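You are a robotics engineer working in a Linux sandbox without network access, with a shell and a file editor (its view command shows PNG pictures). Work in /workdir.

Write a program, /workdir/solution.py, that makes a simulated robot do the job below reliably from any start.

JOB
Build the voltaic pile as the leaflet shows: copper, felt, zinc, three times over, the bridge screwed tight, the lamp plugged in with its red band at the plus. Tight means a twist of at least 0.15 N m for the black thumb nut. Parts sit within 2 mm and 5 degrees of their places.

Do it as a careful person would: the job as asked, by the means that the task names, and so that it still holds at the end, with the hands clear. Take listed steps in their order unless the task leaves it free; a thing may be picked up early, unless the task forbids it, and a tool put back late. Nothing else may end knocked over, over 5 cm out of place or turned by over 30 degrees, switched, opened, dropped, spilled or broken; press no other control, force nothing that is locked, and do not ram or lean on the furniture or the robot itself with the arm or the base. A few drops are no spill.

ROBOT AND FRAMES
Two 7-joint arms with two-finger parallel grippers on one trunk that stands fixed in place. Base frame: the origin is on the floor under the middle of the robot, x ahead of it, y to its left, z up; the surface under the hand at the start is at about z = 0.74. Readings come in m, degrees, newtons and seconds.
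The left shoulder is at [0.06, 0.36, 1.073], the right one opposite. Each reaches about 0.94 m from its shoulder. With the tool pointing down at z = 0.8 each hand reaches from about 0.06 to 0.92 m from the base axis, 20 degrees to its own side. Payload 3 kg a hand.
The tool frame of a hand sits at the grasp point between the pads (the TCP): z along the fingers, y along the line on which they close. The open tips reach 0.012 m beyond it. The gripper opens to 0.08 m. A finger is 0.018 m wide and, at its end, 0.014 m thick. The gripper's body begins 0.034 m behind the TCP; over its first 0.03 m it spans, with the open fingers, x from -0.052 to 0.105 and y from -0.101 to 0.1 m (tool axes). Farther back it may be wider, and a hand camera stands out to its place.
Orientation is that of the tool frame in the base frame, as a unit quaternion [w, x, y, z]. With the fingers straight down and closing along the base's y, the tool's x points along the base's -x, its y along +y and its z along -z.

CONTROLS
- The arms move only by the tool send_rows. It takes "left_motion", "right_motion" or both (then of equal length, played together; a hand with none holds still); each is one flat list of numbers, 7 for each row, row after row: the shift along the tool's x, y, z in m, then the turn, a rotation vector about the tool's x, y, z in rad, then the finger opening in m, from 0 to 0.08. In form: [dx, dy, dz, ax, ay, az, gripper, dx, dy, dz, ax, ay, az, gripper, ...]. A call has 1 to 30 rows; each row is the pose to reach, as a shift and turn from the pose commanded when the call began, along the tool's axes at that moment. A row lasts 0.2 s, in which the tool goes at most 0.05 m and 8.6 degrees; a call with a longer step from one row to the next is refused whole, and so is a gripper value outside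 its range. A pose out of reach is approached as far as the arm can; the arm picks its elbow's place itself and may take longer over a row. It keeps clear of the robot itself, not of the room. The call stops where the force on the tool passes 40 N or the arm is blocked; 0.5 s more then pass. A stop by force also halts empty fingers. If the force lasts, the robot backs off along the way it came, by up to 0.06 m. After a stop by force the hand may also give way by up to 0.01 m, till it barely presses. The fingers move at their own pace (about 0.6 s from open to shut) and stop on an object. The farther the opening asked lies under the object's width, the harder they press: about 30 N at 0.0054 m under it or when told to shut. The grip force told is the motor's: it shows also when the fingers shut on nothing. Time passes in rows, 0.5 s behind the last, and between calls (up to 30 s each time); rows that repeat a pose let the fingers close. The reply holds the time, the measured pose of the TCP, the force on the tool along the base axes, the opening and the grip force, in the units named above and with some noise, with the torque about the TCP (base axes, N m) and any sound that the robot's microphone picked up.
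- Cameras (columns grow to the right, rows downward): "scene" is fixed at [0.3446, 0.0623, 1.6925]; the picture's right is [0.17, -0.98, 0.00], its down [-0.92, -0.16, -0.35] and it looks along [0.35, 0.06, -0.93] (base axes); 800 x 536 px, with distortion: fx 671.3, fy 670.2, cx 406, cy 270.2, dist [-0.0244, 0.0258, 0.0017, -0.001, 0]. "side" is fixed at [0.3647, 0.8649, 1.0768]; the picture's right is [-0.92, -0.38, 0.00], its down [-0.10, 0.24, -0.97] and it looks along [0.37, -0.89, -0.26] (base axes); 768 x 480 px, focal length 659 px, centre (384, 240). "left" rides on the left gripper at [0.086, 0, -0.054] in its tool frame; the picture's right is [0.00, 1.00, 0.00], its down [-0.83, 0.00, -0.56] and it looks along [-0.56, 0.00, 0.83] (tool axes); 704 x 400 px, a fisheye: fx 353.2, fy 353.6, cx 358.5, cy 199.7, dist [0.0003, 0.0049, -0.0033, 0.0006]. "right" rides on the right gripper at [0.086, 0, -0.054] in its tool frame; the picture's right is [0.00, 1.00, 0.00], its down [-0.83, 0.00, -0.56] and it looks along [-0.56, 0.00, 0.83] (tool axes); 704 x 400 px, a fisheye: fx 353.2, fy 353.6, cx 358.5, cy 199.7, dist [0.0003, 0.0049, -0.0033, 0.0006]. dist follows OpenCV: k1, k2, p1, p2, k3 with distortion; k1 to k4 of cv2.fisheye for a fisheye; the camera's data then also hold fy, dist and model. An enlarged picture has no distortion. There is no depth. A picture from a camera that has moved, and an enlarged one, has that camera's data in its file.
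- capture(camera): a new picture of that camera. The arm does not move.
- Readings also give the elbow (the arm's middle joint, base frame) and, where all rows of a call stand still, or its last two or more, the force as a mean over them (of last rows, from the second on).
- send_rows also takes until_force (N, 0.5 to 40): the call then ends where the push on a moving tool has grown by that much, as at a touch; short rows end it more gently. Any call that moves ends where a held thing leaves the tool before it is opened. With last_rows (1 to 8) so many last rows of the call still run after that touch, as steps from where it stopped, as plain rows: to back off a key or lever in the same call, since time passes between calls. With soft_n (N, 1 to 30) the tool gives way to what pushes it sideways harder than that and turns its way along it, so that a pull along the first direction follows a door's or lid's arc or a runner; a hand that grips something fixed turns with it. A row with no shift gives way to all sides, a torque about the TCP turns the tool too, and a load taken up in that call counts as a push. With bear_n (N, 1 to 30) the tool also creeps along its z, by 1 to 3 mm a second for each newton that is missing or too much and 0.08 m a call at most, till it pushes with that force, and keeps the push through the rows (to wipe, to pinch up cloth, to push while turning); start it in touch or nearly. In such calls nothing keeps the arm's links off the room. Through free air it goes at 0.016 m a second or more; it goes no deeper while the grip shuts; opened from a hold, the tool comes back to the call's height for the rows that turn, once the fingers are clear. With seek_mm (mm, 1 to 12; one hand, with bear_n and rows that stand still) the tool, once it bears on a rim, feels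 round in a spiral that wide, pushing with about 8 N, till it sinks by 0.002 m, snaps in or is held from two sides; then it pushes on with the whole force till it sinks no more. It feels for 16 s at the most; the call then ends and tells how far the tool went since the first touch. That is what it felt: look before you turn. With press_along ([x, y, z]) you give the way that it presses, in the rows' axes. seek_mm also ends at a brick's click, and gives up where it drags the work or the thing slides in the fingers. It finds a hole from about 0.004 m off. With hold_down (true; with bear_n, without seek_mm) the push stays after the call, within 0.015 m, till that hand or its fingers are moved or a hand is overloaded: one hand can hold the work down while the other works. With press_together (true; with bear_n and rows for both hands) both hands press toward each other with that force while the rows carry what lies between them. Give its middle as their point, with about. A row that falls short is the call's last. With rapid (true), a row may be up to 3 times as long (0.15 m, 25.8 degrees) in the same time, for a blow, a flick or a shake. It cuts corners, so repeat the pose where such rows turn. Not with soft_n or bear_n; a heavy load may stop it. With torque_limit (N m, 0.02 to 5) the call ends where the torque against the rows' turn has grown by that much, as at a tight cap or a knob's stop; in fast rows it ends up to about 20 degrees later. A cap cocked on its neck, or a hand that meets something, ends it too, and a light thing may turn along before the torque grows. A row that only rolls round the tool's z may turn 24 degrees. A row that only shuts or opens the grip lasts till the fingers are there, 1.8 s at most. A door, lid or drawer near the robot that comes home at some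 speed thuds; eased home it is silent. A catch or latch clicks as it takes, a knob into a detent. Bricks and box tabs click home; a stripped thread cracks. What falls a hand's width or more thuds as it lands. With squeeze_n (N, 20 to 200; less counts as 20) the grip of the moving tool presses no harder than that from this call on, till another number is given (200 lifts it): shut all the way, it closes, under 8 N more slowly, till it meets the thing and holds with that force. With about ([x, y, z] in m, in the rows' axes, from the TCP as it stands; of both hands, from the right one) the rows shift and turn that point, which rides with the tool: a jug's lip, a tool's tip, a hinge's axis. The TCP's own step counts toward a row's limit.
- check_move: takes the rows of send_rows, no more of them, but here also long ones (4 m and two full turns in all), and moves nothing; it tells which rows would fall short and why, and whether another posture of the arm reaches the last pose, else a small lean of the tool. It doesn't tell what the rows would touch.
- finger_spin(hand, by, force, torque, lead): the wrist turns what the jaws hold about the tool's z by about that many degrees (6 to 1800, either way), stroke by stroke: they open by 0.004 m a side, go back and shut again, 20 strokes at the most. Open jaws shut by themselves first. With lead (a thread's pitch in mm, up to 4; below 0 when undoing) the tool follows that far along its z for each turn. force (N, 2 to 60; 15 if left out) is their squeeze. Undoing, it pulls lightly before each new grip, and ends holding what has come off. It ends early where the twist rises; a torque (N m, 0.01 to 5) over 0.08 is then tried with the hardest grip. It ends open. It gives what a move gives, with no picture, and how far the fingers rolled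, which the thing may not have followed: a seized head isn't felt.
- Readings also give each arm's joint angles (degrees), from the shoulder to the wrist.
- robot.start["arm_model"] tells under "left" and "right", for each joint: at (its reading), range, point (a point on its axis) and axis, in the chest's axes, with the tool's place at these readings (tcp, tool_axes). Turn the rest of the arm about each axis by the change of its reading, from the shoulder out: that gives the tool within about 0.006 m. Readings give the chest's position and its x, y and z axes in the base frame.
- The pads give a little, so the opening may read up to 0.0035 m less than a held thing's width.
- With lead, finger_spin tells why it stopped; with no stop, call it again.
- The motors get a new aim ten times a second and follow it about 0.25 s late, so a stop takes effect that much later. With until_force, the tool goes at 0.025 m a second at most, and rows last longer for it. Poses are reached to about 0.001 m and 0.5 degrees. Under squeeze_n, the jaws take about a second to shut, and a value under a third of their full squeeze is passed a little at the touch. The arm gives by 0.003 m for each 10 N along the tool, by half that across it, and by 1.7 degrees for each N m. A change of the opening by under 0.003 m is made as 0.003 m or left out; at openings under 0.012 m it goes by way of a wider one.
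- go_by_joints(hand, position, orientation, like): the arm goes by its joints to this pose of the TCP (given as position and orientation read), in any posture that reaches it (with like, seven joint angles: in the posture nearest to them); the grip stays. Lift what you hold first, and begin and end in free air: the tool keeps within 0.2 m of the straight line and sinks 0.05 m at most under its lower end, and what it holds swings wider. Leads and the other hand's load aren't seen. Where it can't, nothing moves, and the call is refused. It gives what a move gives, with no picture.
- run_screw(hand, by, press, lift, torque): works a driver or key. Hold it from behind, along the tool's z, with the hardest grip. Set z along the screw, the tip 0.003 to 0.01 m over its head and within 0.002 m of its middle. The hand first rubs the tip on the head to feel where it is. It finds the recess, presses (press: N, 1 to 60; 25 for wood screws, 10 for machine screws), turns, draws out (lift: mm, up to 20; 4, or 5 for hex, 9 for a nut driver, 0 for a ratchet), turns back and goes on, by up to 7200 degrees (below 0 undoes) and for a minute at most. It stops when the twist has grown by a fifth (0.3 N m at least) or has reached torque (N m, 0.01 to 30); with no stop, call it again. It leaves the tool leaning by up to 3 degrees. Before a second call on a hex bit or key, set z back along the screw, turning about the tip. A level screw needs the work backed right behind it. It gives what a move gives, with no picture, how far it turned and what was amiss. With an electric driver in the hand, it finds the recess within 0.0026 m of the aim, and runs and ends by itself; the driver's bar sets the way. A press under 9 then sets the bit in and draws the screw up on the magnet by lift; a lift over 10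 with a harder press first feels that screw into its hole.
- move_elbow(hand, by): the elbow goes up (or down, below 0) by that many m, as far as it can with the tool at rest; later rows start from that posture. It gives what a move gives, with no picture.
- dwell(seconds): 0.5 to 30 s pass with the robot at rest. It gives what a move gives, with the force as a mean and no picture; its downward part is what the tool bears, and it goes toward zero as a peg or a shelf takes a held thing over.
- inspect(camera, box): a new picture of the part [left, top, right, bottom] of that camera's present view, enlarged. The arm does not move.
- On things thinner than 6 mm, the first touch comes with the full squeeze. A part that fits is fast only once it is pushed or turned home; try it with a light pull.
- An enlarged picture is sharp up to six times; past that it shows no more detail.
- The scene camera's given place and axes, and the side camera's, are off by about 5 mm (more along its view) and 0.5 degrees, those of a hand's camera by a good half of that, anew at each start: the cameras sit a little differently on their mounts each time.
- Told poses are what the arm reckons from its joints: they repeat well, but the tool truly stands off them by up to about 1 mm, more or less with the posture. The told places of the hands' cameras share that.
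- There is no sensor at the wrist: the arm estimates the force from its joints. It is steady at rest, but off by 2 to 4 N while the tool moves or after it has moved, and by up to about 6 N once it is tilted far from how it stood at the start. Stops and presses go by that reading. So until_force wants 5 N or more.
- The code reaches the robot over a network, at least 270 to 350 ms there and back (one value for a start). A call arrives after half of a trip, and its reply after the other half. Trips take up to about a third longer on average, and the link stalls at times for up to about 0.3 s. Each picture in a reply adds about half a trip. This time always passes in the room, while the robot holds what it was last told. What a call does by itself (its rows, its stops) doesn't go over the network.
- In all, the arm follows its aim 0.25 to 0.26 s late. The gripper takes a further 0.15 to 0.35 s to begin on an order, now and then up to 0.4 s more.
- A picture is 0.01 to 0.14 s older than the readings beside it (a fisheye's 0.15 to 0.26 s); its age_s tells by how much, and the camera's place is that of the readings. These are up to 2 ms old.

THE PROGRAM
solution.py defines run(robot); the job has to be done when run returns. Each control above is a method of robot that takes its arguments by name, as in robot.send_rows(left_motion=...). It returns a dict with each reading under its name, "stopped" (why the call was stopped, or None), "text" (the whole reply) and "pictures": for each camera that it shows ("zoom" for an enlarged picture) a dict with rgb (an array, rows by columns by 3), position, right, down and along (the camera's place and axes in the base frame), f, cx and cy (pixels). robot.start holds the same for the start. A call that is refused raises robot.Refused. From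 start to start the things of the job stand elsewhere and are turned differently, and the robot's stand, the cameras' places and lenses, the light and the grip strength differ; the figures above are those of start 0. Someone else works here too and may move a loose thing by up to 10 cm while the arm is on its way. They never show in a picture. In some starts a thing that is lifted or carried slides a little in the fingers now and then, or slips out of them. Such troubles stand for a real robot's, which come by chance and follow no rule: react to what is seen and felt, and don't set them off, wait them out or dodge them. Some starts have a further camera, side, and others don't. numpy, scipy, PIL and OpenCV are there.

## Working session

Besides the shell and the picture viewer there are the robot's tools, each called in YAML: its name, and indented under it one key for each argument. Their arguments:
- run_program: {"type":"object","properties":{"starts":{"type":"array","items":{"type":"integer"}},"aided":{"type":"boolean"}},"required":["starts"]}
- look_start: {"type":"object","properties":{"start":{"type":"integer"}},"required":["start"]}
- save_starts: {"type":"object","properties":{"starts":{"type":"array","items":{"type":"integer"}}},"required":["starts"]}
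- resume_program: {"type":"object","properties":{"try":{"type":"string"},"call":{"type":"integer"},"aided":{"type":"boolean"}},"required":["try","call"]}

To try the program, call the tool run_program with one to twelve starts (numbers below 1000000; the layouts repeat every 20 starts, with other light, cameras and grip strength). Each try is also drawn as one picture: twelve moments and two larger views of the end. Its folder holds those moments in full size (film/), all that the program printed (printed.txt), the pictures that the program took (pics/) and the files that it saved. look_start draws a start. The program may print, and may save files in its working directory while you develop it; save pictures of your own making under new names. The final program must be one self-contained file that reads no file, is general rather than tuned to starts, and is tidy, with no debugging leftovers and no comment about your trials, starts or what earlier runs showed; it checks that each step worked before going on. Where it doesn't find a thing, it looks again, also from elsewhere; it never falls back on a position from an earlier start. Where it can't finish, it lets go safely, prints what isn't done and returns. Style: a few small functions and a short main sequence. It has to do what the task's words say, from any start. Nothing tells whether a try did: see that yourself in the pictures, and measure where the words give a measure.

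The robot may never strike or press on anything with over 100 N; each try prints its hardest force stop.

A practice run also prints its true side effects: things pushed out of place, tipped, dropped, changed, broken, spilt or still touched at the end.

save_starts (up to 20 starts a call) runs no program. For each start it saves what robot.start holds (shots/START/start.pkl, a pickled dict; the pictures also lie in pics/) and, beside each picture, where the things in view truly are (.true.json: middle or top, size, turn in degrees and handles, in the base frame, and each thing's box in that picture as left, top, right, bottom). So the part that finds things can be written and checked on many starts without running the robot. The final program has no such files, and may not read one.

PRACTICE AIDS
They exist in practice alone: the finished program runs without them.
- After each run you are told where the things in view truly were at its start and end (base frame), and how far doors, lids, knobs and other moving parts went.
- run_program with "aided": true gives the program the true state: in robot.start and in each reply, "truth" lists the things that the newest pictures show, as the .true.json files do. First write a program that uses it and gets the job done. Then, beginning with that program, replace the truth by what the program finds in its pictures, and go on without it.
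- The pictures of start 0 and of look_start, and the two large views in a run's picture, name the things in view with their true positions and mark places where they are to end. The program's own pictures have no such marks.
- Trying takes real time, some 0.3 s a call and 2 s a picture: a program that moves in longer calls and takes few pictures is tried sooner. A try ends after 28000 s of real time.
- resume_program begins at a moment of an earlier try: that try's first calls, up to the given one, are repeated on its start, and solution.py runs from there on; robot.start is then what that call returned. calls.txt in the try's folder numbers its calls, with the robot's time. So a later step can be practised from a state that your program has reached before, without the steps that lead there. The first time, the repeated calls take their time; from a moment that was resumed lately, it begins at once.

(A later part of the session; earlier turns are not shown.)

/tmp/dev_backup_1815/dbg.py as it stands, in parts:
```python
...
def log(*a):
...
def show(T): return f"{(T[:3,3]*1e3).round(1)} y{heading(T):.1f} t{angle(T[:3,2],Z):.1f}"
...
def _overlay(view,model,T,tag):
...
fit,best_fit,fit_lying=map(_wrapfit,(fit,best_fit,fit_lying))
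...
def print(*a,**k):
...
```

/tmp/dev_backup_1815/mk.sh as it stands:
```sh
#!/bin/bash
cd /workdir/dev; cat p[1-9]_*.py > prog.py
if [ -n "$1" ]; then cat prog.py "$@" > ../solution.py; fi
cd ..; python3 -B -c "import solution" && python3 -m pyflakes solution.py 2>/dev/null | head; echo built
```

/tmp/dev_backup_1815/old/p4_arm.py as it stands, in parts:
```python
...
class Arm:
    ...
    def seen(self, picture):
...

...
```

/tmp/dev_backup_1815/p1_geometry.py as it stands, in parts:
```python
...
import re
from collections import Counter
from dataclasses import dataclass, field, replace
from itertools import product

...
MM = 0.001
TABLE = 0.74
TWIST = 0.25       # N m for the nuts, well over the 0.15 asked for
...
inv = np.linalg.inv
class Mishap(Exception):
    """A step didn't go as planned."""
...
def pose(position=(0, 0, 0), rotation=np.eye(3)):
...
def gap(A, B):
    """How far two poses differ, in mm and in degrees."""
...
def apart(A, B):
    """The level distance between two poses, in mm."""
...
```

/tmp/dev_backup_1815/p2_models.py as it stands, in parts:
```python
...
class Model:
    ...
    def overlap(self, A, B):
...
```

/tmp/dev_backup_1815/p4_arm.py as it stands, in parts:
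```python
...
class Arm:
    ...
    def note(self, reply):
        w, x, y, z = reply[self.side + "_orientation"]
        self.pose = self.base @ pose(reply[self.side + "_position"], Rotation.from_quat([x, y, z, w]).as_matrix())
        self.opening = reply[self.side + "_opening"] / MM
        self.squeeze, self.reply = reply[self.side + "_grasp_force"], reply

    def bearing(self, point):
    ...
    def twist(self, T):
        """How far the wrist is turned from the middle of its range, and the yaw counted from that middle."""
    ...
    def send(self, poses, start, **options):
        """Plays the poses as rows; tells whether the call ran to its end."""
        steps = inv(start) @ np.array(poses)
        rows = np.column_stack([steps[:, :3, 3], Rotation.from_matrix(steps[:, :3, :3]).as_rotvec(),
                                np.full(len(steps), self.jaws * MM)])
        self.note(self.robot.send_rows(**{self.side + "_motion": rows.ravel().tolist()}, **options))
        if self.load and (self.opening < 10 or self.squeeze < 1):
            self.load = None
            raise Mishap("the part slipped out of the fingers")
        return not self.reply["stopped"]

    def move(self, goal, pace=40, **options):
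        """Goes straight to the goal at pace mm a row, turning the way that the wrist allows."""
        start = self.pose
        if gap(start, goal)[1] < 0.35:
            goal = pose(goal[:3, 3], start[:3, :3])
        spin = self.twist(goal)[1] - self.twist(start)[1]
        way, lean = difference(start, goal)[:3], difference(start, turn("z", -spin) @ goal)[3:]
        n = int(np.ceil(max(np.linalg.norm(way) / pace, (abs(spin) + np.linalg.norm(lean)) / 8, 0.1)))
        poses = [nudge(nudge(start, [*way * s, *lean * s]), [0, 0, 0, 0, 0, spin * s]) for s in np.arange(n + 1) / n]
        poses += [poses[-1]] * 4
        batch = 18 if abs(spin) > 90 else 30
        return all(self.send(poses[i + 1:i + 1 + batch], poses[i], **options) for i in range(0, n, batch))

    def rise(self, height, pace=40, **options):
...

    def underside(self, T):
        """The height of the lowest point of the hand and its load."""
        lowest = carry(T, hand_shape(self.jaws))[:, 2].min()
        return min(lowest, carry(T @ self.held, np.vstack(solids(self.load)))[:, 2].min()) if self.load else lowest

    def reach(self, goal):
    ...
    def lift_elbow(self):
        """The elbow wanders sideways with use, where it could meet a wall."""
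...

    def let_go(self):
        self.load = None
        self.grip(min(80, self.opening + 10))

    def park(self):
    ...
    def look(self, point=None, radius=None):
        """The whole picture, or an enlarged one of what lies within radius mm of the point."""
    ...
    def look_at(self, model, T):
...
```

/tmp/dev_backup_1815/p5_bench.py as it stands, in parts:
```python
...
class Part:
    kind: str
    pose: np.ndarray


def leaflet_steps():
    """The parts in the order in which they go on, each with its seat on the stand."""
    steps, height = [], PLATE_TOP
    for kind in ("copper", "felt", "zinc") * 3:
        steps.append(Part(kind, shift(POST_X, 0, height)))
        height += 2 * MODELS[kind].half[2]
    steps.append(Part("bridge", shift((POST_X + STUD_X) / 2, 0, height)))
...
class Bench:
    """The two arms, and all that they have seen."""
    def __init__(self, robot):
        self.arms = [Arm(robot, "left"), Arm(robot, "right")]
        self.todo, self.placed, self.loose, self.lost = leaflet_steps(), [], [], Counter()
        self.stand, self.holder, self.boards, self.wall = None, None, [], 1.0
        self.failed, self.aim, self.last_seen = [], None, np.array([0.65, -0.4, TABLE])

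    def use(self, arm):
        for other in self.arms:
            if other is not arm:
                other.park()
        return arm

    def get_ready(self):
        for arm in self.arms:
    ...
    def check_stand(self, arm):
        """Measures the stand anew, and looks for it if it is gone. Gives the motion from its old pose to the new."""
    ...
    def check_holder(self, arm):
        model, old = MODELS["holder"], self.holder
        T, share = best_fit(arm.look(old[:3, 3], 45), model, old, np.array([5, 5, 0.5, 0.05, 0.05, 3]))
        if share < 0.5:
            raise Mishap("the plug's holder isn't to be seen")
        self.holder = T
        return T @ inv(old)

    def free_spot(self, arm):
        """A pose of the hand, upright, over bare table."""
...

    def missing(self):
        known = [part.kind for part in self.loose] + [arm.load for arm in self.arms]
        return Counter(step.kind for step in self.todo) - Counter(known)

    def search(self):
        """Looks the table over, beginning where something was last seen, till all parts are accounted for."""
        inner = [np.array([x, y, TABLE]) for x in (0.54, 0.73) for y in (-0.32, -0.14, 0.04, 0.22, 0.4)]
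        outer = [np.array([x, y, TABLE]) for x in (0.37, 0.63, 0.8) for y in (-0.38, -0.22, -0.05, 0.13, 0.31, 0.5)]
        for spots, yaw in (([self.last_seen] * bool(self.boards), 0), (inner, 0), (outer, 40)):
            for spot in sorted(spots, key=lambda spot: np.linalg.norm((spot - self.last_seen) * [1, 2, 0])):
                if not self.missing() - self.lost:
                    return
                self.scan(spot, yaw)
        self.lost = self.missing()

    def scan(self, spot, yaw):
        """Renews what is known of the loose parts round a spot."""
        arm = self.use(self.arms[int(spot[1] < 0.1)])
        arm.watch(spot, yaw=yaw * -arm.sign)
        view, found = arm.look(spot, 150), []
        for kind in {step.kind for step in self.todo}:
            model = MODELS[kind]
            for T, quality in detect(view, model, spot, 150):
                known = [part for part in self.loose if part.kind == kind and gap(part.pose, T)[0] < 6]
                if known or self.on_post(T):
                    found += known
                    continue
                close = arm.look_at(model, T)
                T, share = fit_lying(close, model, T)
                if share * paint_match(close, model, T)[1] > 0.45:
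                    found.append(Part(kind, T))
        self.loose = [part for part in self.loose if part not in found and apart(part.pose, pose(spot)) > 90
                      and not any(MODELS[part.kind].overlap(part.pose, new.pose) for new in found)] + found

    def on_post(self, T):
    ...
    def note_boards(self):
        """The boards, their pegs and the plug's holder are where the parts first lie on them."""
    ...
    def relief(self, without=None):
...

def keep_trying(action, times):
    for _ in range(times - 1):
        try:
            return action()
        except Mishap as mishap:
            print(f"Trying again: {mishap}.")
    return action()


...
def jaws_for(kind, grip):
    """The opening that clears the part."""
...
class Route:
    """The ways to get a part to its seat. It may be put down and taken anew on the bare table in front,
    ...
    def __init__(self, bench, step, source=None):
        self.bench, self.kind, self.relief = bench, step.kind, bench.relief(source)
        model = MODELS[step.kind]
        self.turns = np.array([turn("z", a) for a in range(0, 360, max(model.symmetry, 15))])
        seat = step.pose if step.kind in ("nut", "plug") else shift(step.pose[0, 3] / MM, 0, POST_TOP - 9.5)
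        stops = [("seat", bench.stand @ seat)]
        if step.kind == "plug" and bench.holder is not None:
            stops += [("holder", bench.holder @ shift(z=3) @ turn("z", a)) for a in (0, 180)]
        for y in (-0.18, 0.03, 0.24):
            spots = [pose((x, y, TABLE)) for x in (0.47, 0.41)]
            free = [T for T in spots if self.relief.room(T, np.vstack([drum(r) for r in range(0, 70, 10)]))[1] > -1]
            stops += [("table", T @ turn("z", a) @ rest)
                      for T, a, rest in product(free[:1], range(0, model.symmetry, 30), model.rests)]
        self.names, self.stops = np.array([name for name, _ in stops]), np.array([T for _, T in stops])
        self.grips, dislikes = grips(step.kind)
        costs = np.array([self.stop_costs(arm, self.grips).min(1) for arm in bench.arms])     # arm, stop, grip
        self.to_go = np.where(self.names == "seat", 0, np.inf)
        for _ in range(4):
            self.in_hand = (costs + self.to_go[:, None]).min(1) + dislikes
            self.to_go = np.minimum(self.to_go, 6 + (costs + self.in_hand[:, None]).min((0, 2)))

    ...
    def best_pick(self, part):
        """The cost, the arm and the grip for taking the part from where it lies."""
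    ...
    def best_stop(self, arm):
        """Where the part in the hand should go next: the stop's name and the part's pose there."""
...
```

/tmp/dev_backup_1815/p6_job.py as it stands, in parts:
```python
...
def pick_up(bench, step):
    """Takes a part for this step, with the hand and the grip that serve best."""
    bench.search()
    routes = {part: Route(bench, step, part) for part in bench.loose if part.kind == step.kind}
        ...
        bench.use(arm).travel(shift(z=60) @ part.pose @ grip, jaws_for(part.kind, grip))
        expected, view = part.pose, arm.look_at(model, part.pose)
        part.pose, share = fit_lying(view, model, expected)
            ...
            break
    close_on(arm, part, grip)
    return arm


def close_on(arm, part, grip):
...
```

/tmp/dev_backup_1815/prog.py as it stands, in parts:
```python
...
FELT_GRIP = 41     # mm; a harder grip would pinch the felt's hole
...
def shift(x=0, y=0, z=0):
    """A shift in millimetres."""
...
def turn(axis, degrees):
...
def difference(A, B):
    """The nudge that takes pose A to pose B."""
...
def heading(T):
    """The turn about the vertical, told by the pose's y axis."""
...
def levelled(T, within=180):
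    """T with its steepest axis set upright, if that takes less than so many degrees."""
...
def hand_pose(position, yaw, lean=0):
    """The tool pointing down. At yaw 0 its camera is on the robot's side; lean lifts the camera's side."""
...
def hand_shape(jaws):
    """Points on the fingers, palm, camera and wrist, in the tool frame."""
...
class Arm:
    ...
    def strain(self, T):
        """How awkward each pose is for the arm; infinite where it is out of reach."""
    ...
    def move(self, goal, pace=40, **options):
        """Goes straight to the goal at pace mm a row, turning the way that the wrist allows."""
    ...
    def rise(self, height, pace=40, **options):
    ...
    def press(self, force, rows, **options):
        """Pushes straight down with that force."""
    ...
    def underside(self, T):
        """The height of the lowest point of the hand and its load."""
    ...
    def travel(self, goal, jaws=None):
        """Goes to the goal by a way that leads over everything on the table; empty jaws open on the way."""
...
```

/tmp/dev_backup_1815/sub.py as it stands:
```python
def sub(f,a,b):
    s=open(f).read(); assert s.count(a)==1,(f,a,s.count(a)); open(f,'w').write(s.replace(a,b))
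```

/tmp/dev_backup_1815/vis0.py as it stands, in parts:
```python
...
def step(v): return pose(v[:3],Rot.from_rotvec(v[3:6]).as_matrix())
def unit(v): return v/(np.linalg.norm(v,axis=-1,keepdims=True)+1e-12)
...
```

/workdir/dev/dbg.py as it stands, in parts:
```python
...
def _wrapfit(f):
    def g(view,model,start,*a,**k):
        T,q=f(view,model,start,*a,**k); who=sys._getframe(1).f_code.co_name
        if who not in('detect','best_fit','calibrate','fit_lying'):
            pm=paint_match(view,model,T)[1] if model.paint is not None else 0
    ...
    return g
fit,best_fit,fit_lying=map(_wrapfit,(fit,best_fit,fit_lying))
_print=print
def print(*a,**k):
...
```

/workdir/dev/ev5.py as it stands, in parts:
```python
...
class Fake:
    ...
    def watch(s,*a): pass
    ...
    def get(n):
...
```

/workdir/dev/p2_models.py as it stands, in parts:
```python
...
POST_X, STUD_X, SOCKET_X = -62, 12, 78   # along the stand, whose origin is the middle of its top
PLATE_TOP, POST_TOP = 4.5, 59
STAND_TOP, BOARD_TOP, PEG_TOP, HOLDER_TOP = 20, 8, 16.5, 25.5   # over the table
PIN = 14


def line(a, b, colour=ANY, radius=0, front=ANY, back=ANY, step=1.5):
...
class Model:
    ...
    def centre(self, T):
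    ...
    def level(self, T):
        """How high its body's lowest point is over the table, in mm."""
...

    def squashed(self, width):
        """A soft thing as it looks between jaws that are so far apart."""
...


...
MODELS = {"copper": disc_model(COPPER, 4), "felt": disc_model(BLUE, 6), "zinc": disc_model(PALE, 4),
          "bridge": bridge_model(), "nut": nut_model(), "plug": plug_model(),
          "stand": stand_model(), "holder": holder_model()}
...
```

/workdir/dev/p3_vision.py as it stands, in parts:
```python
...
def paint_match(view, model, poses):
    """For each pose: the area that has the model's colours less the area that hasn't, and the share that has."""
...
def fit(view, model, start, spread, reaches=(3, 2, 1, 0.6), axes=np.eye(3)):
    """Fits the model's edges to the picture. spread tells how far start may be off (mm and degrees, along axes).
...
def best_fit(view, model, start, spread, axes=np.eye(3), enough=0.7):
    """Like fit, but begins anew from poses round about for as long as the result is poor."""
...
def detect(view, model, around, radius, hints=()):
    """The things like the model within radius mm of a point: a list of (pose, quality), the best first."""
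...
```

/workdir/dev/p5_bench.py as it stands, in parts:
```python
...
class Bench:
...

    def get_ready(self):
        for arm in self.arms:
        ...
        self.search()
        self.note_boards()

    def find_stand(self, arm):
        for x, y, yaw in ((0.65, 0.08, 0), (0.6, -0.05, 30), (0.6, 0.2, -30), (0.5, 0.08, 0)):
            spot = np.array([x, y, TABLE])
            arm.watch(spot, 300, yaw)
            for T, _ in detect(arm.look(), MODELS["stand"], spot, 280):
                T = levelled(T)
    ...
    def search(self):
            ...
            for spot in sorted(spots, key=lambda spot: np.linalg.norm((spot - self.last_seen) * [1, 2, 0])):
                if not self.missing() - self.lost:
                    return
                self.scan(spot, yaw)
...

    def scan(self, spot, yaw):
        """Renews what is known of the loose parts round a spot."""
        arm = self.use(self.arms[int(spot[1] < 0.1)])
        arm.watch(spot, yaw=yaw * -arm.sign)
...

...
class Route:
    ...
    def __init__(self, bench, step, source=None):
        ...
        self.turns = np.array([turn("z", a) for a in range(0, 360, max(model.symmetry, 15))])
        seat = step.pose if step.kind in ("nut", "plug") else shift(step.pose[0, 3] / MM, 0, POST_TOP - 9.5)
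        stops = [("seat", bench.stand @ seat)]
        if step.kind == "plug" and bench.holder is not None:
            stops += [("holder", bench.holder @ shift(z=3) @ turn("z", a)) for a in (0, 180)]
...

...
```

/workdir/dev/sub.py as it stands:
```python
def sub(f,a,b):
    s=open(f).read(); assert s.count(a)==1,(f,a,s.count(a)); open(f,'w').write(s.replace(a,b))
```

```bash
cd /workdir/dev; python3 - <<'E'
from sub import sub
sub('p1_geometry.py',"from collections import Counter\n","from collections import Counter\nfrom contextlib import suppress\n")
# ---- arm
sub('p4_arm.py',"if self.load and (self.opening < 10 or self.squeeze < 1):","if self.load and self.opening < 10:")
sub('p4_arm.py','''        self.opening = reply[self.side + "_opening"] / MM
        self.squeeze, self.reply = reply[self.side + "_grasp_force"], reply
''','''        self.opening, self.reply = reply[self.side + "_opening"] / MM, reply
''')
sub('p4_arm.py','''        batch = 18 if abs(spin) > 90 else 30
        return all(self.send(poses[i + 1:i + 1 + batch], poses[i], **options) for i in range(0, n, batch))
''','''        batch = 6 if np.linalg.norm(lean) > 32 else 18 if abs(spin) > 90 else 30
        for i in range(0, n, batch):
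            if i and not options:
                self.lift_elbow()
            if not self.send(poses[i + 1:i + 1 + batch], poses[i], **options):
                return False
        return True
''')
sub('p4_arm.py','''    def let_go(self):''','''    def spin(self, force):
        """Screws what is between the jaws down by up to two turns. Gives the fingers' turn, and whether it got hard."""
        self.note(self.robot.finger_spin(hand=self.side, by=720, force=force, torque=TWIST, lead=PITCH))
        self.load, self.jaws = None, self.opening
        return self.reply.get("fingers rolled", 0), bool(re.search("twist|too hard", self.reply["stopped"] or ""))

    def let_go(self):''')
sub('p2_models.py',"PIN = 14\n","PIN, PITCH, THREAD = 14, 1.25, 8.5       # the plug's pins' length; the nuts' pitch and way down\n")
# ---- bench
sub('p5_bench.py','''    pose: np.ndarray


def leaflet''','''    pose: np.ndarray
    quality: float = 1.0

    def overlaps(self, other):
        a, b = MODELS[self.kind], MODELS[other.kind]
        return np.hypot(*(a.centre(self.pose) - b.centre(other.pose))[:2]) < 0.7 * (min(a.half[:2]) + min(b.half[:2])) * MM


def leaflet''')
sub('p5_bench.py','''        self.failed, self.aim, self.last_seen = [], None, np.array([0.65, -0.4, TABLE])
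''','''        self.arm, self.aim, self.failed, self.tight = None, None, [], False
        self.last_seen = np.array([0.65, -0.4, TABLE])
''')
sub('p5_bench.py','''                other.park()
        return arm
''','''                other.park()
        self.arm = arm
        return arm
''')
sub('p5_bench.py','''        model, old = MODELS["holder"], self.holder
        T, share = best_fit(arm.look(old[:3, 3], 45), model, old, np.array([5, 5, 0.5, 0.05, 0.05, 3]))
        if share < 0.5:
            raise Mishap("the plug's holder isn't to be seen")
        self.holder = T
        return T @ inv(old)
''','''        """Measures the plug's holder anew, unless it is hidden. Gives the motion from its old pose to the new."""
        model, old = MODELS["holder"], self.holder
        T, share = best_fit(arm.look(old[:3, 3], 45), model, old, np.array([5, 5, 0.5, 0.05, 0.05, 3]))
        self.holder = T if share > 0.5 else old
        return self.holder @ inv(old)
''')
sub('p5_bench.py','''                self.scan(spot, yaw)
''','''                with suppress(Mishap):
                    self.scan(spot, yaw)
''')
sub('p5_bench.py','''        for kind in {step.kind for step in self.todo}:
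            model = MODELS[kind]
            for T, quality in detect(view, model, spot, 150):
                known = [part for part in self.loose if part.kind == kind and gap(part.pose, T)[0] < 6]
                if known or self.on_post(T):
                    found += known
                    continue
                close = arm.look_at(model, T)
                T, share = fit_lying(close, model, T)
                if share * paint_match(close, model, T)[1] > 0.45:
                    found.append(Part(kind, T))
        self.loose = [part for part in self.loose if part not in found and apart(part.pose, pose(spot)) > 90
                      and not any(MODELS[part.kind].overlap(part.pose, new.pose) for new in found)] + found
''','''        for kind in Counter(step.kind for step in self.todo):
            for T, _ in detect(view, MODELS[kind], spot, 150):
                known = [part for part in self.loose if part.kind == kind and apart(part.pose, T) < 6 and part.quality > 0.6]
                if known or self.on_post(T):
                    found += known
                else:
                    found += [part for part in [look_closely(arm, kind, T)] if part and part.quality > 0.45]
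        found += [part for part in self.loose if apart(part.pose, pose(spot)) > 90]
        self.loose = []
        for part in sorted(found, key=lambda part: -part.quality):
            if self.missing()[part.kind] and not any(map(part.overlaps, self.loose)):
                self.loose.append(part)
''')
sub('p5_bench.py','''def keep_trying(action, times):''','''def look_closely(arm, kind, T):
    """The part that an enlarged picture shows at or near the pose, if any."""
    model = MODELS[kind]
    found = detect(arm.look_at(model, T), model, model.centre(T), 35, [T])
    return Part(kind, *found[0]) if found else None


def keep_trying(action, times):''')
sub('p5_bench.py',"model.rests)]\n        self.names","model.rests[-4:])]\n        self.names")
# ---- job
s=open('p6_job.py').read()
a=s.index('        expected, view = part.pose, arm.look_at'); b=s.index('    close_on(arm, part, grip)\n')
s=s[:a]+'''        expected, part = part.pose, look_closely(arm, step.kind, part.pose)
        if not part or part.quality < 0.33:
            raise Mishap(f"the {step.kind} is no longer where it was")
        part.pose = min(part.pose @ route.turns_alike, key=lambda T: gap(expected, T)[1])
        if (gap(expected, part.pose) < (4, 6)).all():
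            break
'''+s[b:]
open('p6_job.py','w').write(s)
E
grep -n "turns" p5_bench.py p6_job.py
```

```text
p5_bench.py:209:        self.turns = np.array([turn("z", a) for a in range(0, 360, max(model.symmetry, 15))])
p5_bench.py:228:        """How awkward it is to hold the part at each place, in each of its like turns, with each grip."""
p5_bench.py:229:        hands = places[:, None, None] @ self.turns[:, None] @ grips
p5_bench.py:253:        return costs.min(), self.bench.arms[arm], self.turns[copy] @ self.grips[grip]
p5_bench.py:259:        return (self.names[stop], self.stops[stop] @ self.turns[copy]) if np.isfinite(costs.min()) else (None, None)
p6_job.py:23:        part.pose = min(part.pose @ route.turns_alike, key=lambda T: gap(expected, T)[1])
```

```bash
cd /workdir/dev; python3 - <<'E'
from sub import sub
sub('p2_models.py','''    def squashed(self, width):''','''    def turned_like(self, T, other):
        """Of the poses that look the same as T, the one that is nearest to the other."""
        return T @ turn("z", self.symmetry * round(heading(inv(T) @ other) / self.symmetry))

    def squashed(self, width):''')
sub('p5_bench.py','''            stops += [("table", T @ turn("z", a) @ rest)
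                      for T, a, rest in product(free[:1], range(0, model.symmetry, 30), model.rests[-4:])]
''','''            places = [T @ turn("z", a) @ rest for T, a, rest in product(free[:1], range(0, model.symmetry, 30), model.rests)]
            stops += [("table", T) for T in places if model.level(T) < 1]
''')
sub('p5_bench.py','''    def missing(self):''','''    def over_stand(self, x, height, leans=(0,)):
        """The arm that best reaches that point over the stand's middle line, and its pose, with the jaws across the line."""
        point = (self.stand @ shift(x, 0, height))[:3, 3]
        hands = [hand_pose(point, heading(self.stand) + yaw, lean) for yaw, lean in product((0, 180), leans)]
        return min(product(self.arms, hands), key=lambda choice: choice[0].strain(choice[1]))

    def missing(self):''')
E
cat > p6_job.py <<'E'
# ---------------------------------------------------------------- taking and putting down

def pick_up(bench, step):
    """Takes a part for this step, with the hand and the grip that serve best."""
    bench.search()
    routes = {part: Route(bench, step, part) for part in bench.loose if part.kind == step.kind}
    if not routes:
        bench.lost.clear()
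        raise Mishap(f"no {step.kind} is to be seen")
    part = min(routes, key=lambda part: routes[part].best_pick(part)[0])
    route, bench.last_seen = routes[part], part.pose[:3, 3]
    bench.loose.remove(part)
    for _ in range(4):
        cost, arm, grip = route.best_pick(part)
        if np.isinf(cost):
            raise Mishap(f"no hand can take the {step.kind} where it lies")
        bench.aim = arm.side, part.pose @ grip
        bench.use(arm).travel(shift(z=60) @ part.pose @ grip, jaws_for(step.kind, grip))
        expected, part = part.pose, look_closely(arm, step.kind, part.pose)
        if not part or part.quality < 0.33:
            raise Mishap(f"the {step.kind} is no longer where it was")
        part.pose = MODELS[step.kind].turned_like(part.pose, expected)
        if (gap(expected, part.pose) < (4, 6)).all():
            return close_on(arm, part, grip)
    raise Mishap(f"the views of the {step.kind} don't agree")


def close_on(arm, part, grip):
    model, hand, width = MODELS[part.kind], part.pose @ grip, arm.jaws - 8
    arm.move(shift(z=25) @ hand, 20, until_force=15)
    if not arm.move(hand, 5, until_force=8) and gap(arm.pose, hand)[0] > 2:
        arm.rise(30)
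        raise Mishap(f"the hand met something on its way to the {part.kind}")
    arm.grip(0)
    if not (-11 if part.kind == "felt" else -4.5) < arm.opening - width < 2:
        arm.grip(width + 8)
        raise Mishap(f"the fingers didn't close well on the {part.kind}")
    arm.load, arm.held = part.kind, inv(arm.pose) @ part.pose
    if model.symmetry == 1:
        arm.held = arm.held @ turn("z", heading(arm.held))
    arm.held[1, 3] -= model.centre(arm.held)[1]
    arm.rise(20, 5)


def check_load(arm):
    """Measures how the part sits between the fingers. Tells whether it was seen."""
    model = MODELS[arm.load]
    if arm.load == "felt":
        arm.grip(FELT_GRIP)
        model = model.squashed(arm.opening + 0.3)
    expected, axes = arm.pose @ arm.held, arm.pose[:3, :3]
    view = arm.look_at(model, expected)
    T, share = best_fit(view, model, expected, np.array([3, 0.7, 3, 0.5, 8, 0.5]), axes)
    if gap(expected, T)[1] < 4:
        T, share = fit(view, model, pose(T[:3, 3], expected[:3, :3]), (1, 0.7, 1, 0.05, 0.05, 0.05), axes=axes)
    if share > 0.4:
        arm.held = inv(arm.pose) @ T
    return share > 0.4


def hover(bench, arm, step):
    """Brings the part over its next stop and measures both. Gives the stop's name and the part's pose there."""
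    for _ in range(4):
        name, place = Route(bench, step).best_stop(arm)
        if name is None:
            break
        above = shift(z=52 if name != "table" and arm.load == "plug" else 47)
        arm.travel(above @ place @ inv(arm.held))
        if not check_load(arm):
            break
        if name == "seat":
            place = bench.check_stand(arm) @ place
        elif name == "holder":
            place = bench.check_holder(arm) @ place
        if (gap(arm.pose, above @ place @ inv(arm.held)) < (3 if arm.load == "nut" else 6, 4)).all():
            return name, place
    return None, None


def approach(arm, hand, height):
    """Goes down in two stages, so that the arm settles just short of that height over the hand's pose."""
    for more in (15, 3):
        if not arm.move(shift(z=height + more) @ hand, 8, until_force=12):
            arm.rise(20)
            raise Mishap(f"the {arm.load} met something too soon")


def thread(arm, hand, at_least):
    """Lowers the part to the hand's pose. If it sticks more than at_least mm short, feels for the way in."""
    arm.move(hand, 3, until_force=10)
    for _ in range(2):
        if arm.height_over(hand) > at_least and arm.load != "felt":
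            arm.press(6, 3, seek_mm=2)
    if arm.height_over(hand) > at_least:
        arm.rise(25, 5)
        raise Mishap(f"the {arm.load} caught on the way in")


def lay_down(bench, arm, place=None):
    """Puts the part on the table, at the given pose or else on any free spot."""
    hand = place @ inv(arm.held) if place is not None else bench.free_spot(arm)
    arm.travel(shift(z=12 - (arm.underside(hand) - TABLE) / MM) @ hand)
    arm.rise(-14, 2, until_force=6)
    T = levelled(arm.pose @ arm.held, 30)
    bench.loose.append(Part(arm.load, shift(z=-MODELS[arm.load].level(T)) @ T))
    arm.let_go()


def stand_in_holder(bench, arm, place):
    hand = place @ inv(arm.held)
    approach(arm, hand, PIN - 3)
    thread(arm, hand, 4)
    arm.let_go()
    bench.loose.append(Part("plug", shift(z=-3) @ place))


# ---------------------------------------------------------------- building

def slip_on(bench, arm, step, hand):
    """Threads a disc or the bridge on, and takes it as far down as the hand can go."""
    approach(arm, hand, ON_POST)
    depths = np.arange(0, POST_TOP - ON_POST - step.pose[2, 3] / MM, 0.5)
    room = bench.relief().room(np.array([shift(z=-depth) @ hand for depth in depths]), hand_shape(arm.opening + 6))[0]
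    depth = depths[room > 2.5].max(initial=0)
    thread(arm, shift(z=-depth) @ hand, depth + 1)
    arm.let_go()


def screw_on(bench, arm, step, hand):
    approach(arm, hand, THREAD)
    arm.move(shift(z=3) @ hand, 1.5, until_force=6)
    bench.tight = tighten(arm, hand)


def tighten(arm, hand):
    """Runs the nut down, lightly at first, till twice running the full twist no longer turns it. Tells whether it came to that."""
    height, firm = arm.height_over(hand), 0
    for _ in range(12):
        rolled, hard = arm.spin(15 if height > 1.5 else 40)
        height, firm = max(0, height - rolled / 360 * PITCH), firm + 1 if hard and rolled < 25 else 0
        if firm == 2:
            return True
        arm.move(shift(z=height) @ hand, 5, until_force=10)
    return False


def plug_in(bench, arm, step, hand):
    approach(arm, hand, PIN)
    thread(arm, hand, PIN - 2)
    arm.press(28, 10)
    if "snap" not in arm.reply.get("heard", ""):
        arm.move(shift(z=-12) @ hand, 1, until_force=33)
        arm.rise(0)
    arm.let_go()


def drive_home(bench, step):
    """Finishes a part that has stuck short of its seat: turns a nut on, pushes anything else with the fingertips."""
    x, z, nut = POST_X if step.kind == "bridge" else step.pose[0, 3] / MM, step.pose[2, 3] / MM, step.kind == "nut"
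    height = z + 17 if nut else max(z + 2 * MODELS[step.kind].half[2] + 12, POST_TOP - 32)
    arm, hand = bench.over_stand(x, height)
    bench.use(arm).travel(shift(z=POST_TOP + 25 - height) @ hand, 38 if nut else 14)
    hand = bench.check_stand(arm) @ hand
    arm.move(shift(z=POST_TOP + 15 - height) @ hand)
    if nut:
        bench.tight = arm.move(hand, 4, until_force=8) and tighten(arm, hand)
    else:
        arm.move(shift(z=-10 * (step.kind == "plug")) @ hand, 2, until_force=33 if step.kind == "plug" else 12)


def is_seated(bench, step):
    """Looks, from up to three sides, whether the part sits on the stand as it should."""
    model, arm = MODELS[step.kind], bench.arm
    for yaw in (None, -30, 40):
        with suppress(Mishap):
            seat = bench.stand @ step.pose
            if yaw is None and apart(arm.pose, seat) < 50:
                arm.rise(65 + 20 * (step.kind == "plug") - arm.height_over(seat))
            elif yaw is not None:
                arm.watch(seat[:3, 3], 170, yaw * arm.sign, 0)
                seat = bench.check_stand(arm) @ seat
            view = arm.look_at(model, seat)
            T, share = fit(view, model, seat, (0.7, 0.7, 3, 1, 1, 2), (4, 2.5, 1.5, 1, 0.6))
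            if min(share, paint_match(view, model, T)[1]) > 0.38 and apart(T, seat) < 4 and -4 < difference(seat, T)[2] < 2.5:
                return bench.tight or step.kind != "nut"
    return False


def has_arrived(bench, step):
    """Tells whether the part that has left the hand is in its place. If it lies nowhere else, it is driven home."""
    if is_seated(bench, step):
        return True
    bench.last_seen = bench.left_at
    bench.search()
    if not bench.missing()[step.kind]:
        return False
    for _ in range(2):
        with suppress(Mishap):
            drive_home(bench, step)
        if is_seated(bench, step):
            return True
    raise Mishap(f"the {step.kind} is neither in its place nor anywhere else to be seen")


def advance(bench, step):
    """Takes the part one stop further: to its seat on the stand, or to where it can be gripped better."""
    arm = bench.arm
    name, place = hover(bench, arm, step)
    if name == "holder":
        stand_in_holder(bench, arm, place)
    elif name == "seat":
        bench.aim = arm.side, place @ inv(arm.held)
        {"nut": screw_on, "plug": plug_in}.get(step.kind, slip_on)(bench, arm, step, place @ inv(arm.held))
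    else:
        lay_down(bench, arm, place)


def install(bench, step):
    """Does one step; after a mishap it is taken up again from how things then lie."""
    bench.failed, bench.tight = [], False
    for _ in range(10):
        in_play = None
        try:
            if not bench.arm.load:
                pick_up(bench, step)
            advance(bench, step)
        except Mishap as mishap:
            print(f"Step {len(bench.placed) + 1}: {mishap}.")
            bench.failed += [bench.aim] if bench.aim else []
        if has_left and has_arrived(bench, step):
            return
    raise Mishap(f"the {step.kind} wouldn't go on")
E
```

```text
(no output)
```

```bash
cd /workdir/dev; python3 - <<'E'
from sub import sub
s=open('p6_job.py').read()
s=s[:s.index('def drive_home')]+'''def drive_home(bench, step):
    """Finishes a part that has stuck short of its seat: turns a nut on, pushes anything else with the fingertips."""
    x, z = POST_X if step.kind == "bridge" else step.pose[0, 3] / MM, step.pose[2, 3] / MM
    height = {"nut": z + 17, "plug": 24}.get(step.kind, max(z + 2 * MODELS[step.kind].half[2] + 12, POST_TOP - 32))
    arm, hand = bench.over_stand(x, height, bench.arms)
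    bench.use(arm).travel(shift(z=POST_TOP + 45 - height) @ hand)
    hand = bench.check_stand(arm) @ hand
    arm.travel(shift(z=POST_TOP + 16 - height) @ hand, 38 if step.kind == "nut" else 14)
    reached = arm.move(hand, 1.5, until_force=30 if step.kind == "plug" else 12)
    bench.tight = step.kind == "nut" and reached and tighten(arm, hand)


def is_seated(bench, step):
    """Looks, from up to three sides, whether the part sits on the stand as it should."""
    model, arm = MODELS[step.kind], bench.arm
    arm.rise(65 + 20 * (step.kind == "plug") - arm.height_over(bench.stand @ step.pose))
    for yaw in (None, -30, 40):
        if yaw:
            arm.watch((bench.stand @ step.pose)[:3, 3], 170, yaw * arm.sign, 0)
            bench.check_stand(arm)
        seat = bench.stand @ step.pose
        view = arm.look_at(model, seat)
        T, share = fit(view, model, seat, (0.7, 0.7, 3, 1, 1, 2), (4, 2.5, 1.5, 1, 0.6))
        if min(share, paint_match(view, model, T)[1]) > 0.38 and apart(T, seat) < 4 and -4 < difference(seat, T)[2] < 2.5:
            return bench.tight or step.kind != "nut"
    return False


def has_arrived(bench, step):
    """Tells whether a part that has just left the hand is in its place. If it lies nowhere else, it is driven home."""
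    bench.last_seen, missing = bench.arm.pose[:3, 3], bench.missing()[step.kind]
    if missing == bench.lost[step.kind] or apart(bench.arm.pose, bench.stand @ step.pose) > 80:
        return False
    if attempt(is_seated, bench, step):
        return True
    bench.search()
    if bench.missing()[step.kind] < missing:
        return False
    for _ in range(2):
        attempt(drive_home, bench, step)
        if attempt(is_seated, bench, step):
            return True
    raise Mishap(f"the {step.kind} is neither in its place nor anywhere else to be seen")


def advance(bench, step):
    """Takes the part one stop further: to its seat on the stand, or to where it can be gripped better."""
    arm = bench.arm
    name, place = hover(bench, arm, step)
    if name == "seat":
        bench.aim = arm.side, place @ inv(arm.held)
        {"nut": screw_on, "plug": plug_in}.get(step.kind, slip_on)(bench, arm, step, place @ inv(arm.held))
    else:
        (stand_in_holder if name == "holder" else lay_down)(bench, arm, place)


def attempt(action, bench, step):
    """Gives the action's result; a mishap is told, and the pose that led to it is avoided from then on."""
    try:
        return action(bench, step)
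    except Mishap as mishap:
        print(f"Step {len(bench.placed) + 1}: {mishap}.")
        bench.failed += [bench.aim] if bench.aim else []


def install(bench, step):
    """Does one step of the leaflet; after a mishap it is taken up again from how things then lie."""
    bench.failed, bench.tight = [], False
    for _ in range(10):
        if not bench.arm.load:
            attempt(pick_up, bench, step)
        if bench.arm.load:
            attempt(advance, bench, step)
            if has_arrived(bench, step):
                return
    raise Mishap(f"the {step.kind} wouldn't go on")


def draw_nearer(bench):
    """Slides the stand a little toward the robot by its stud, if its sockets are out of easy reach."""
    sockets = (bench.stand @ shift(SOCKET_X, 0, 20))[:3, 3]
    if min(arm.strain(hand_pose(sockets, arm.bearing(sockets))) for arm in bench.arms) < 3.2:
        return
    arm, hand = bench.over_stand(STUD_X, 33, [bench.arm_for(bench.holder[:3, 3])])
    bench.use(arm).travel(shift(z=77) @ hand, 32)
    hand = bench.check_stand(arm) @ hand
    arm.travel(shift(z=50) @ hand, 32)
    if arm.move(hand, 8, until_force=8):
        arm.grip(0)
        way = shift(*unit((arm.shoulder - sockets) * [1, 1, 0]) * 38)
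        arm.move(way @ arm.pose, 4, until_force=25)
        bench.stand = way @ bench.stand
        arm.grip(32)
    arm.rise(75)
    bench.check_stand(arm)


def clear_hands(bench):
    for arm in sorted(bench.arms, key=lambda arm: -arm.pose[0, 3]):
        with suppress(Mishap):
            if arm.load:
                lay_down(bench, arm)
        with suppress(Mishap):
            arm.park()


def run(robot):
    bench = Bench(robot)
    try:
        bench.get_ready()
        draw_nearer(bench)
        while bench.todo:
            install(bench, bench.todo[0])
            bench.placed.append(bench.todo.pop(0))
    except (Mishap, robot.Refused) as mishap:
        print(f"Giving up: {mishap}.")
    clear_hands(bench)
    print("Not done: " + ", ".join(step.kind for step in bench.todo) + "." if bench.todo else "The pile is built.")
'''
open('p6_job.py','w').write(s)
sub('p6_job.py','''        above = shift(z=52 if name != "table" and arm.load == "plug" else 47)
''','')
sub('p6_job.py','''    for _ in range(4):
        name, place = Route''','''    above = shift(z=49)
    for _ in range(4):
        name, place = Route''')
sub('p6_job.py',"        arm.rise(0)\n","")
sub('p6_job.py',"until_force=33)","until_force=32)")
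sub('p2_models.py',"PLATE_TOP, POST_TOP = 4.5, 59\n","PLATE_TOP, POST_TOP = 4.5, 59\nON_POST = 9.5                            # so far down the post a disc is safe to let go\n")
sub('p5_bench.py',"POST_TOP - 9.5)","POST_TOP - ON_POST)")
sub('p4_arm.py','''    def underside(self, T):''','''    def height_over(self, T):
        return (self.pose[2, 3] - T[2, 3]) / MM

    def underside(self, T):''')
s=open('p5_bench.py').read()
a=s.index('    def over_stand'); b=s.index('    def missing')
s=s[:a]+'''    def over_stand(self, x, height, arms):
        """The arm that best reaches that point over the stand's middle line, and its pose with the jaws across the line."""
        hands = [hand_pose((self.stand @ shift(x, 0, height))[:3, 3], heading(self.stand) + yaw) for yaw in (0, 180)]
        return min(product(arms, hands), key=lambda way: (way[0].strain(way[1]), abs(way[0].twist(way[1])[0])))

'''+s[b:]
open('p5_bench.py','w').write(s)
sub('p5_bench.py','''    def get_ready(self):''','''    def arm_for(self, point):
        return self.arms[int(point[1] < 0.1)]

    def get_ready(self):''')
sub('p5_bench.py',"arm = self.use(self.arms[int(spot[1] < 0.1)])","arm = self.use(self.arm_for(spot))")
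sub('p5_bench.py','''                if not self.missing() - self.lost:
''','''                self.lost &= self.missing()
                if self.missing() == self.lost:
''')
sub('p5_bench.py','''        self.note_boards()

''','''        self.note_boards()
        if self.holder is None:
            raise Mishap("the bridge isn't to be seen")
        self.use(self.arm_for(self.holder[:3, 3])).watch(self.holder[:3, 3], 170)
        self.check_holder(self.arm)

''')
sub('p5_bench.py','if step.kind == "plug" and bench.holder is not None:','if step.kind == "plug":')
sub('dbg.py',"if who not in('detect','best_fit','calibrate','fit_lying'):","if who not in('settle','best_fit','calibrate'):")
sub('dbg.py',"fit,best_fit,fit_lying=map(_wrapfit,(fit,best_fit,fit_lying))\n",'''fit,best_fit=map(_wrapfit,(fit,best_fit))
def look_closely(arm,kind,T):
    model=MODELS[kind]; view=arm.look_at(model,T); found=detect(view,model,model.centre(T),35,[T]); who=sys._getframe(1).f_code.co_name
    U,q=found[0] if found else (T,0)
    log('  fit',who,kind,show(U),f'q{q:.2f} p{paint_match(view,model,U)[1]:.2f} d',difference(T,model.turned_like(U,T)).round(1)); _overlay(view,model,U,f'{who}_{kind}_{q:.2f}')
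    return Part(kind,*found[0]) if found else None
''')
E
python3 -V; ./mk.sh dbg.py; export OMP_NUM_THREADS=1; time python3 ev5.py 027,029 nut zinc copper bridge 2>&1 | tail -30; time python3 ev2.py 024 nut
```

```text
Python 3.13.15
built
OFF 3 44 scan copper q0.82 [ 0.19  1.05 -5.51] tilt2
MISS 1 44 scan nut
OFF 1 46 scan bridge q0.78 [-0.05 -0.57 -8.99] tilt0
OFF 1 53 scan zinc q0.72 [ 2.88  0.89 -5.75] tilt0
OFF 1 70 scan zinc q0.44 [ -3.36   4.36 -12.66] tilt20
OFF 1 82 scan zinc q0.65 [-1.37 -0.09 -3.12] tilt25
OFF 1 83 scan copper q0.85 [ 0.14 -0.44 -4.3 ] tilt0
OFF 12 46 scan zinc q0.79 [ 0.01  1.39 -4.42] tilt2
OFF 12 59 scan zinc q0.73 [ 0.81  0.29 -4.73] tilt2
OFF 12 61 scan copper q0.80 [-0.7   0.22 -4.59] tilt2
OFF 2 39 scan bridge q0.66 [ 0.14  2.22 -9.01] tilt0
MISS 2 51 scan zinc
OFF 2 68 scan zinc q0.82 [ 0.11  0.35 -4.74] tilt1
MISS 4 46 scan copper
OFF 4 75 scan copper q0.88 [-0.39 -1.53  2.92] tilt0
OFF 4 80 scan zinc q0.66 [-3.01  0.34 -5.7 ] tilt17
OFF 4 87 scan copper q0.80 [ 0.3  -0.25 -5.54] tilt2
OFF 4 269 scan bridge q0.74 [-1.22  1.07 -8.99] tilt0
OFF 7 36 scan bridge q0.76 [ 2.12 -0.15 -7.7 ] tilt4
OFF 7 59 scan zinc q0.79 [ 1.03  0.72 -5.07] tilt2
OFF 9 62 scan copper q0.83 [-1.34  1.62 -4.61] tilt4
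OFF 9 66 scan zinc q0.76 [-0.09  1.61 -4.92] tilt2
('bridge', 'pick_up') 11 [0.77 0.78 0.8  0.87 0.94] t 5.2 bad []
('bridge', 'scan') 9 [0.73 0.75 0.81 0.87 0.93] t 5.2 bad [0.83]
('copper', 'pick_up') 33 [0.86 0.87 0.9  0.92 0.98] t 12.4 bad []
('copper', 'scan') 21 [0.51 0.73 0.75 0.86 0.98] t 12.4 bad []
('nut', 'pick_up') 23 [0.64 0.67 0.7  0.73 0.77] t 11.5 bad []
('nut', 'scan') 28 [0.6  0.66 0.7  0.72 0.89] t 11.5 bad [0.67 0.3  0.28 0.25]
('zinc', 'pick_up') 34 [0.81 0.83 0.85 0.87 0.9 ] t 14.2 bad []
('zinc', 'scan') 18 [0.65 0.72 0.77 0.82 0.86] t 14.2 bad [0.3  0.28 0.27]
('nut', 0) 11 [0.4  0.45 0.53 0.54 0.72] t 5.5 bad 5 [(0.34, 17, 'l', 3, [0.57, 0.14, 0.76]), (0.31, 12, 'l', 0, [0.65, 0.07, 0.76]), (0.28, 12, 'l', 3, [0.65, 0.07, 0.75])]
('nut', 1) 11 [0.59 0.61 0.63 0.69 0.77] t 5.6 bad 6 [(0.32, 12, 'l', 0, [0.63, 0.07, 0.76]), (0.3, 17, 'l', 0, [0.59, 0.13, 0.75]), (0.27, 17, 'l', 3, [0.57, 0.15, 0.75])]
real	0m51.698s
user	0m51.171s
sys	0m0.189s

real	0m14.781s
user	0m14.078s
sys	0m0.312s
```

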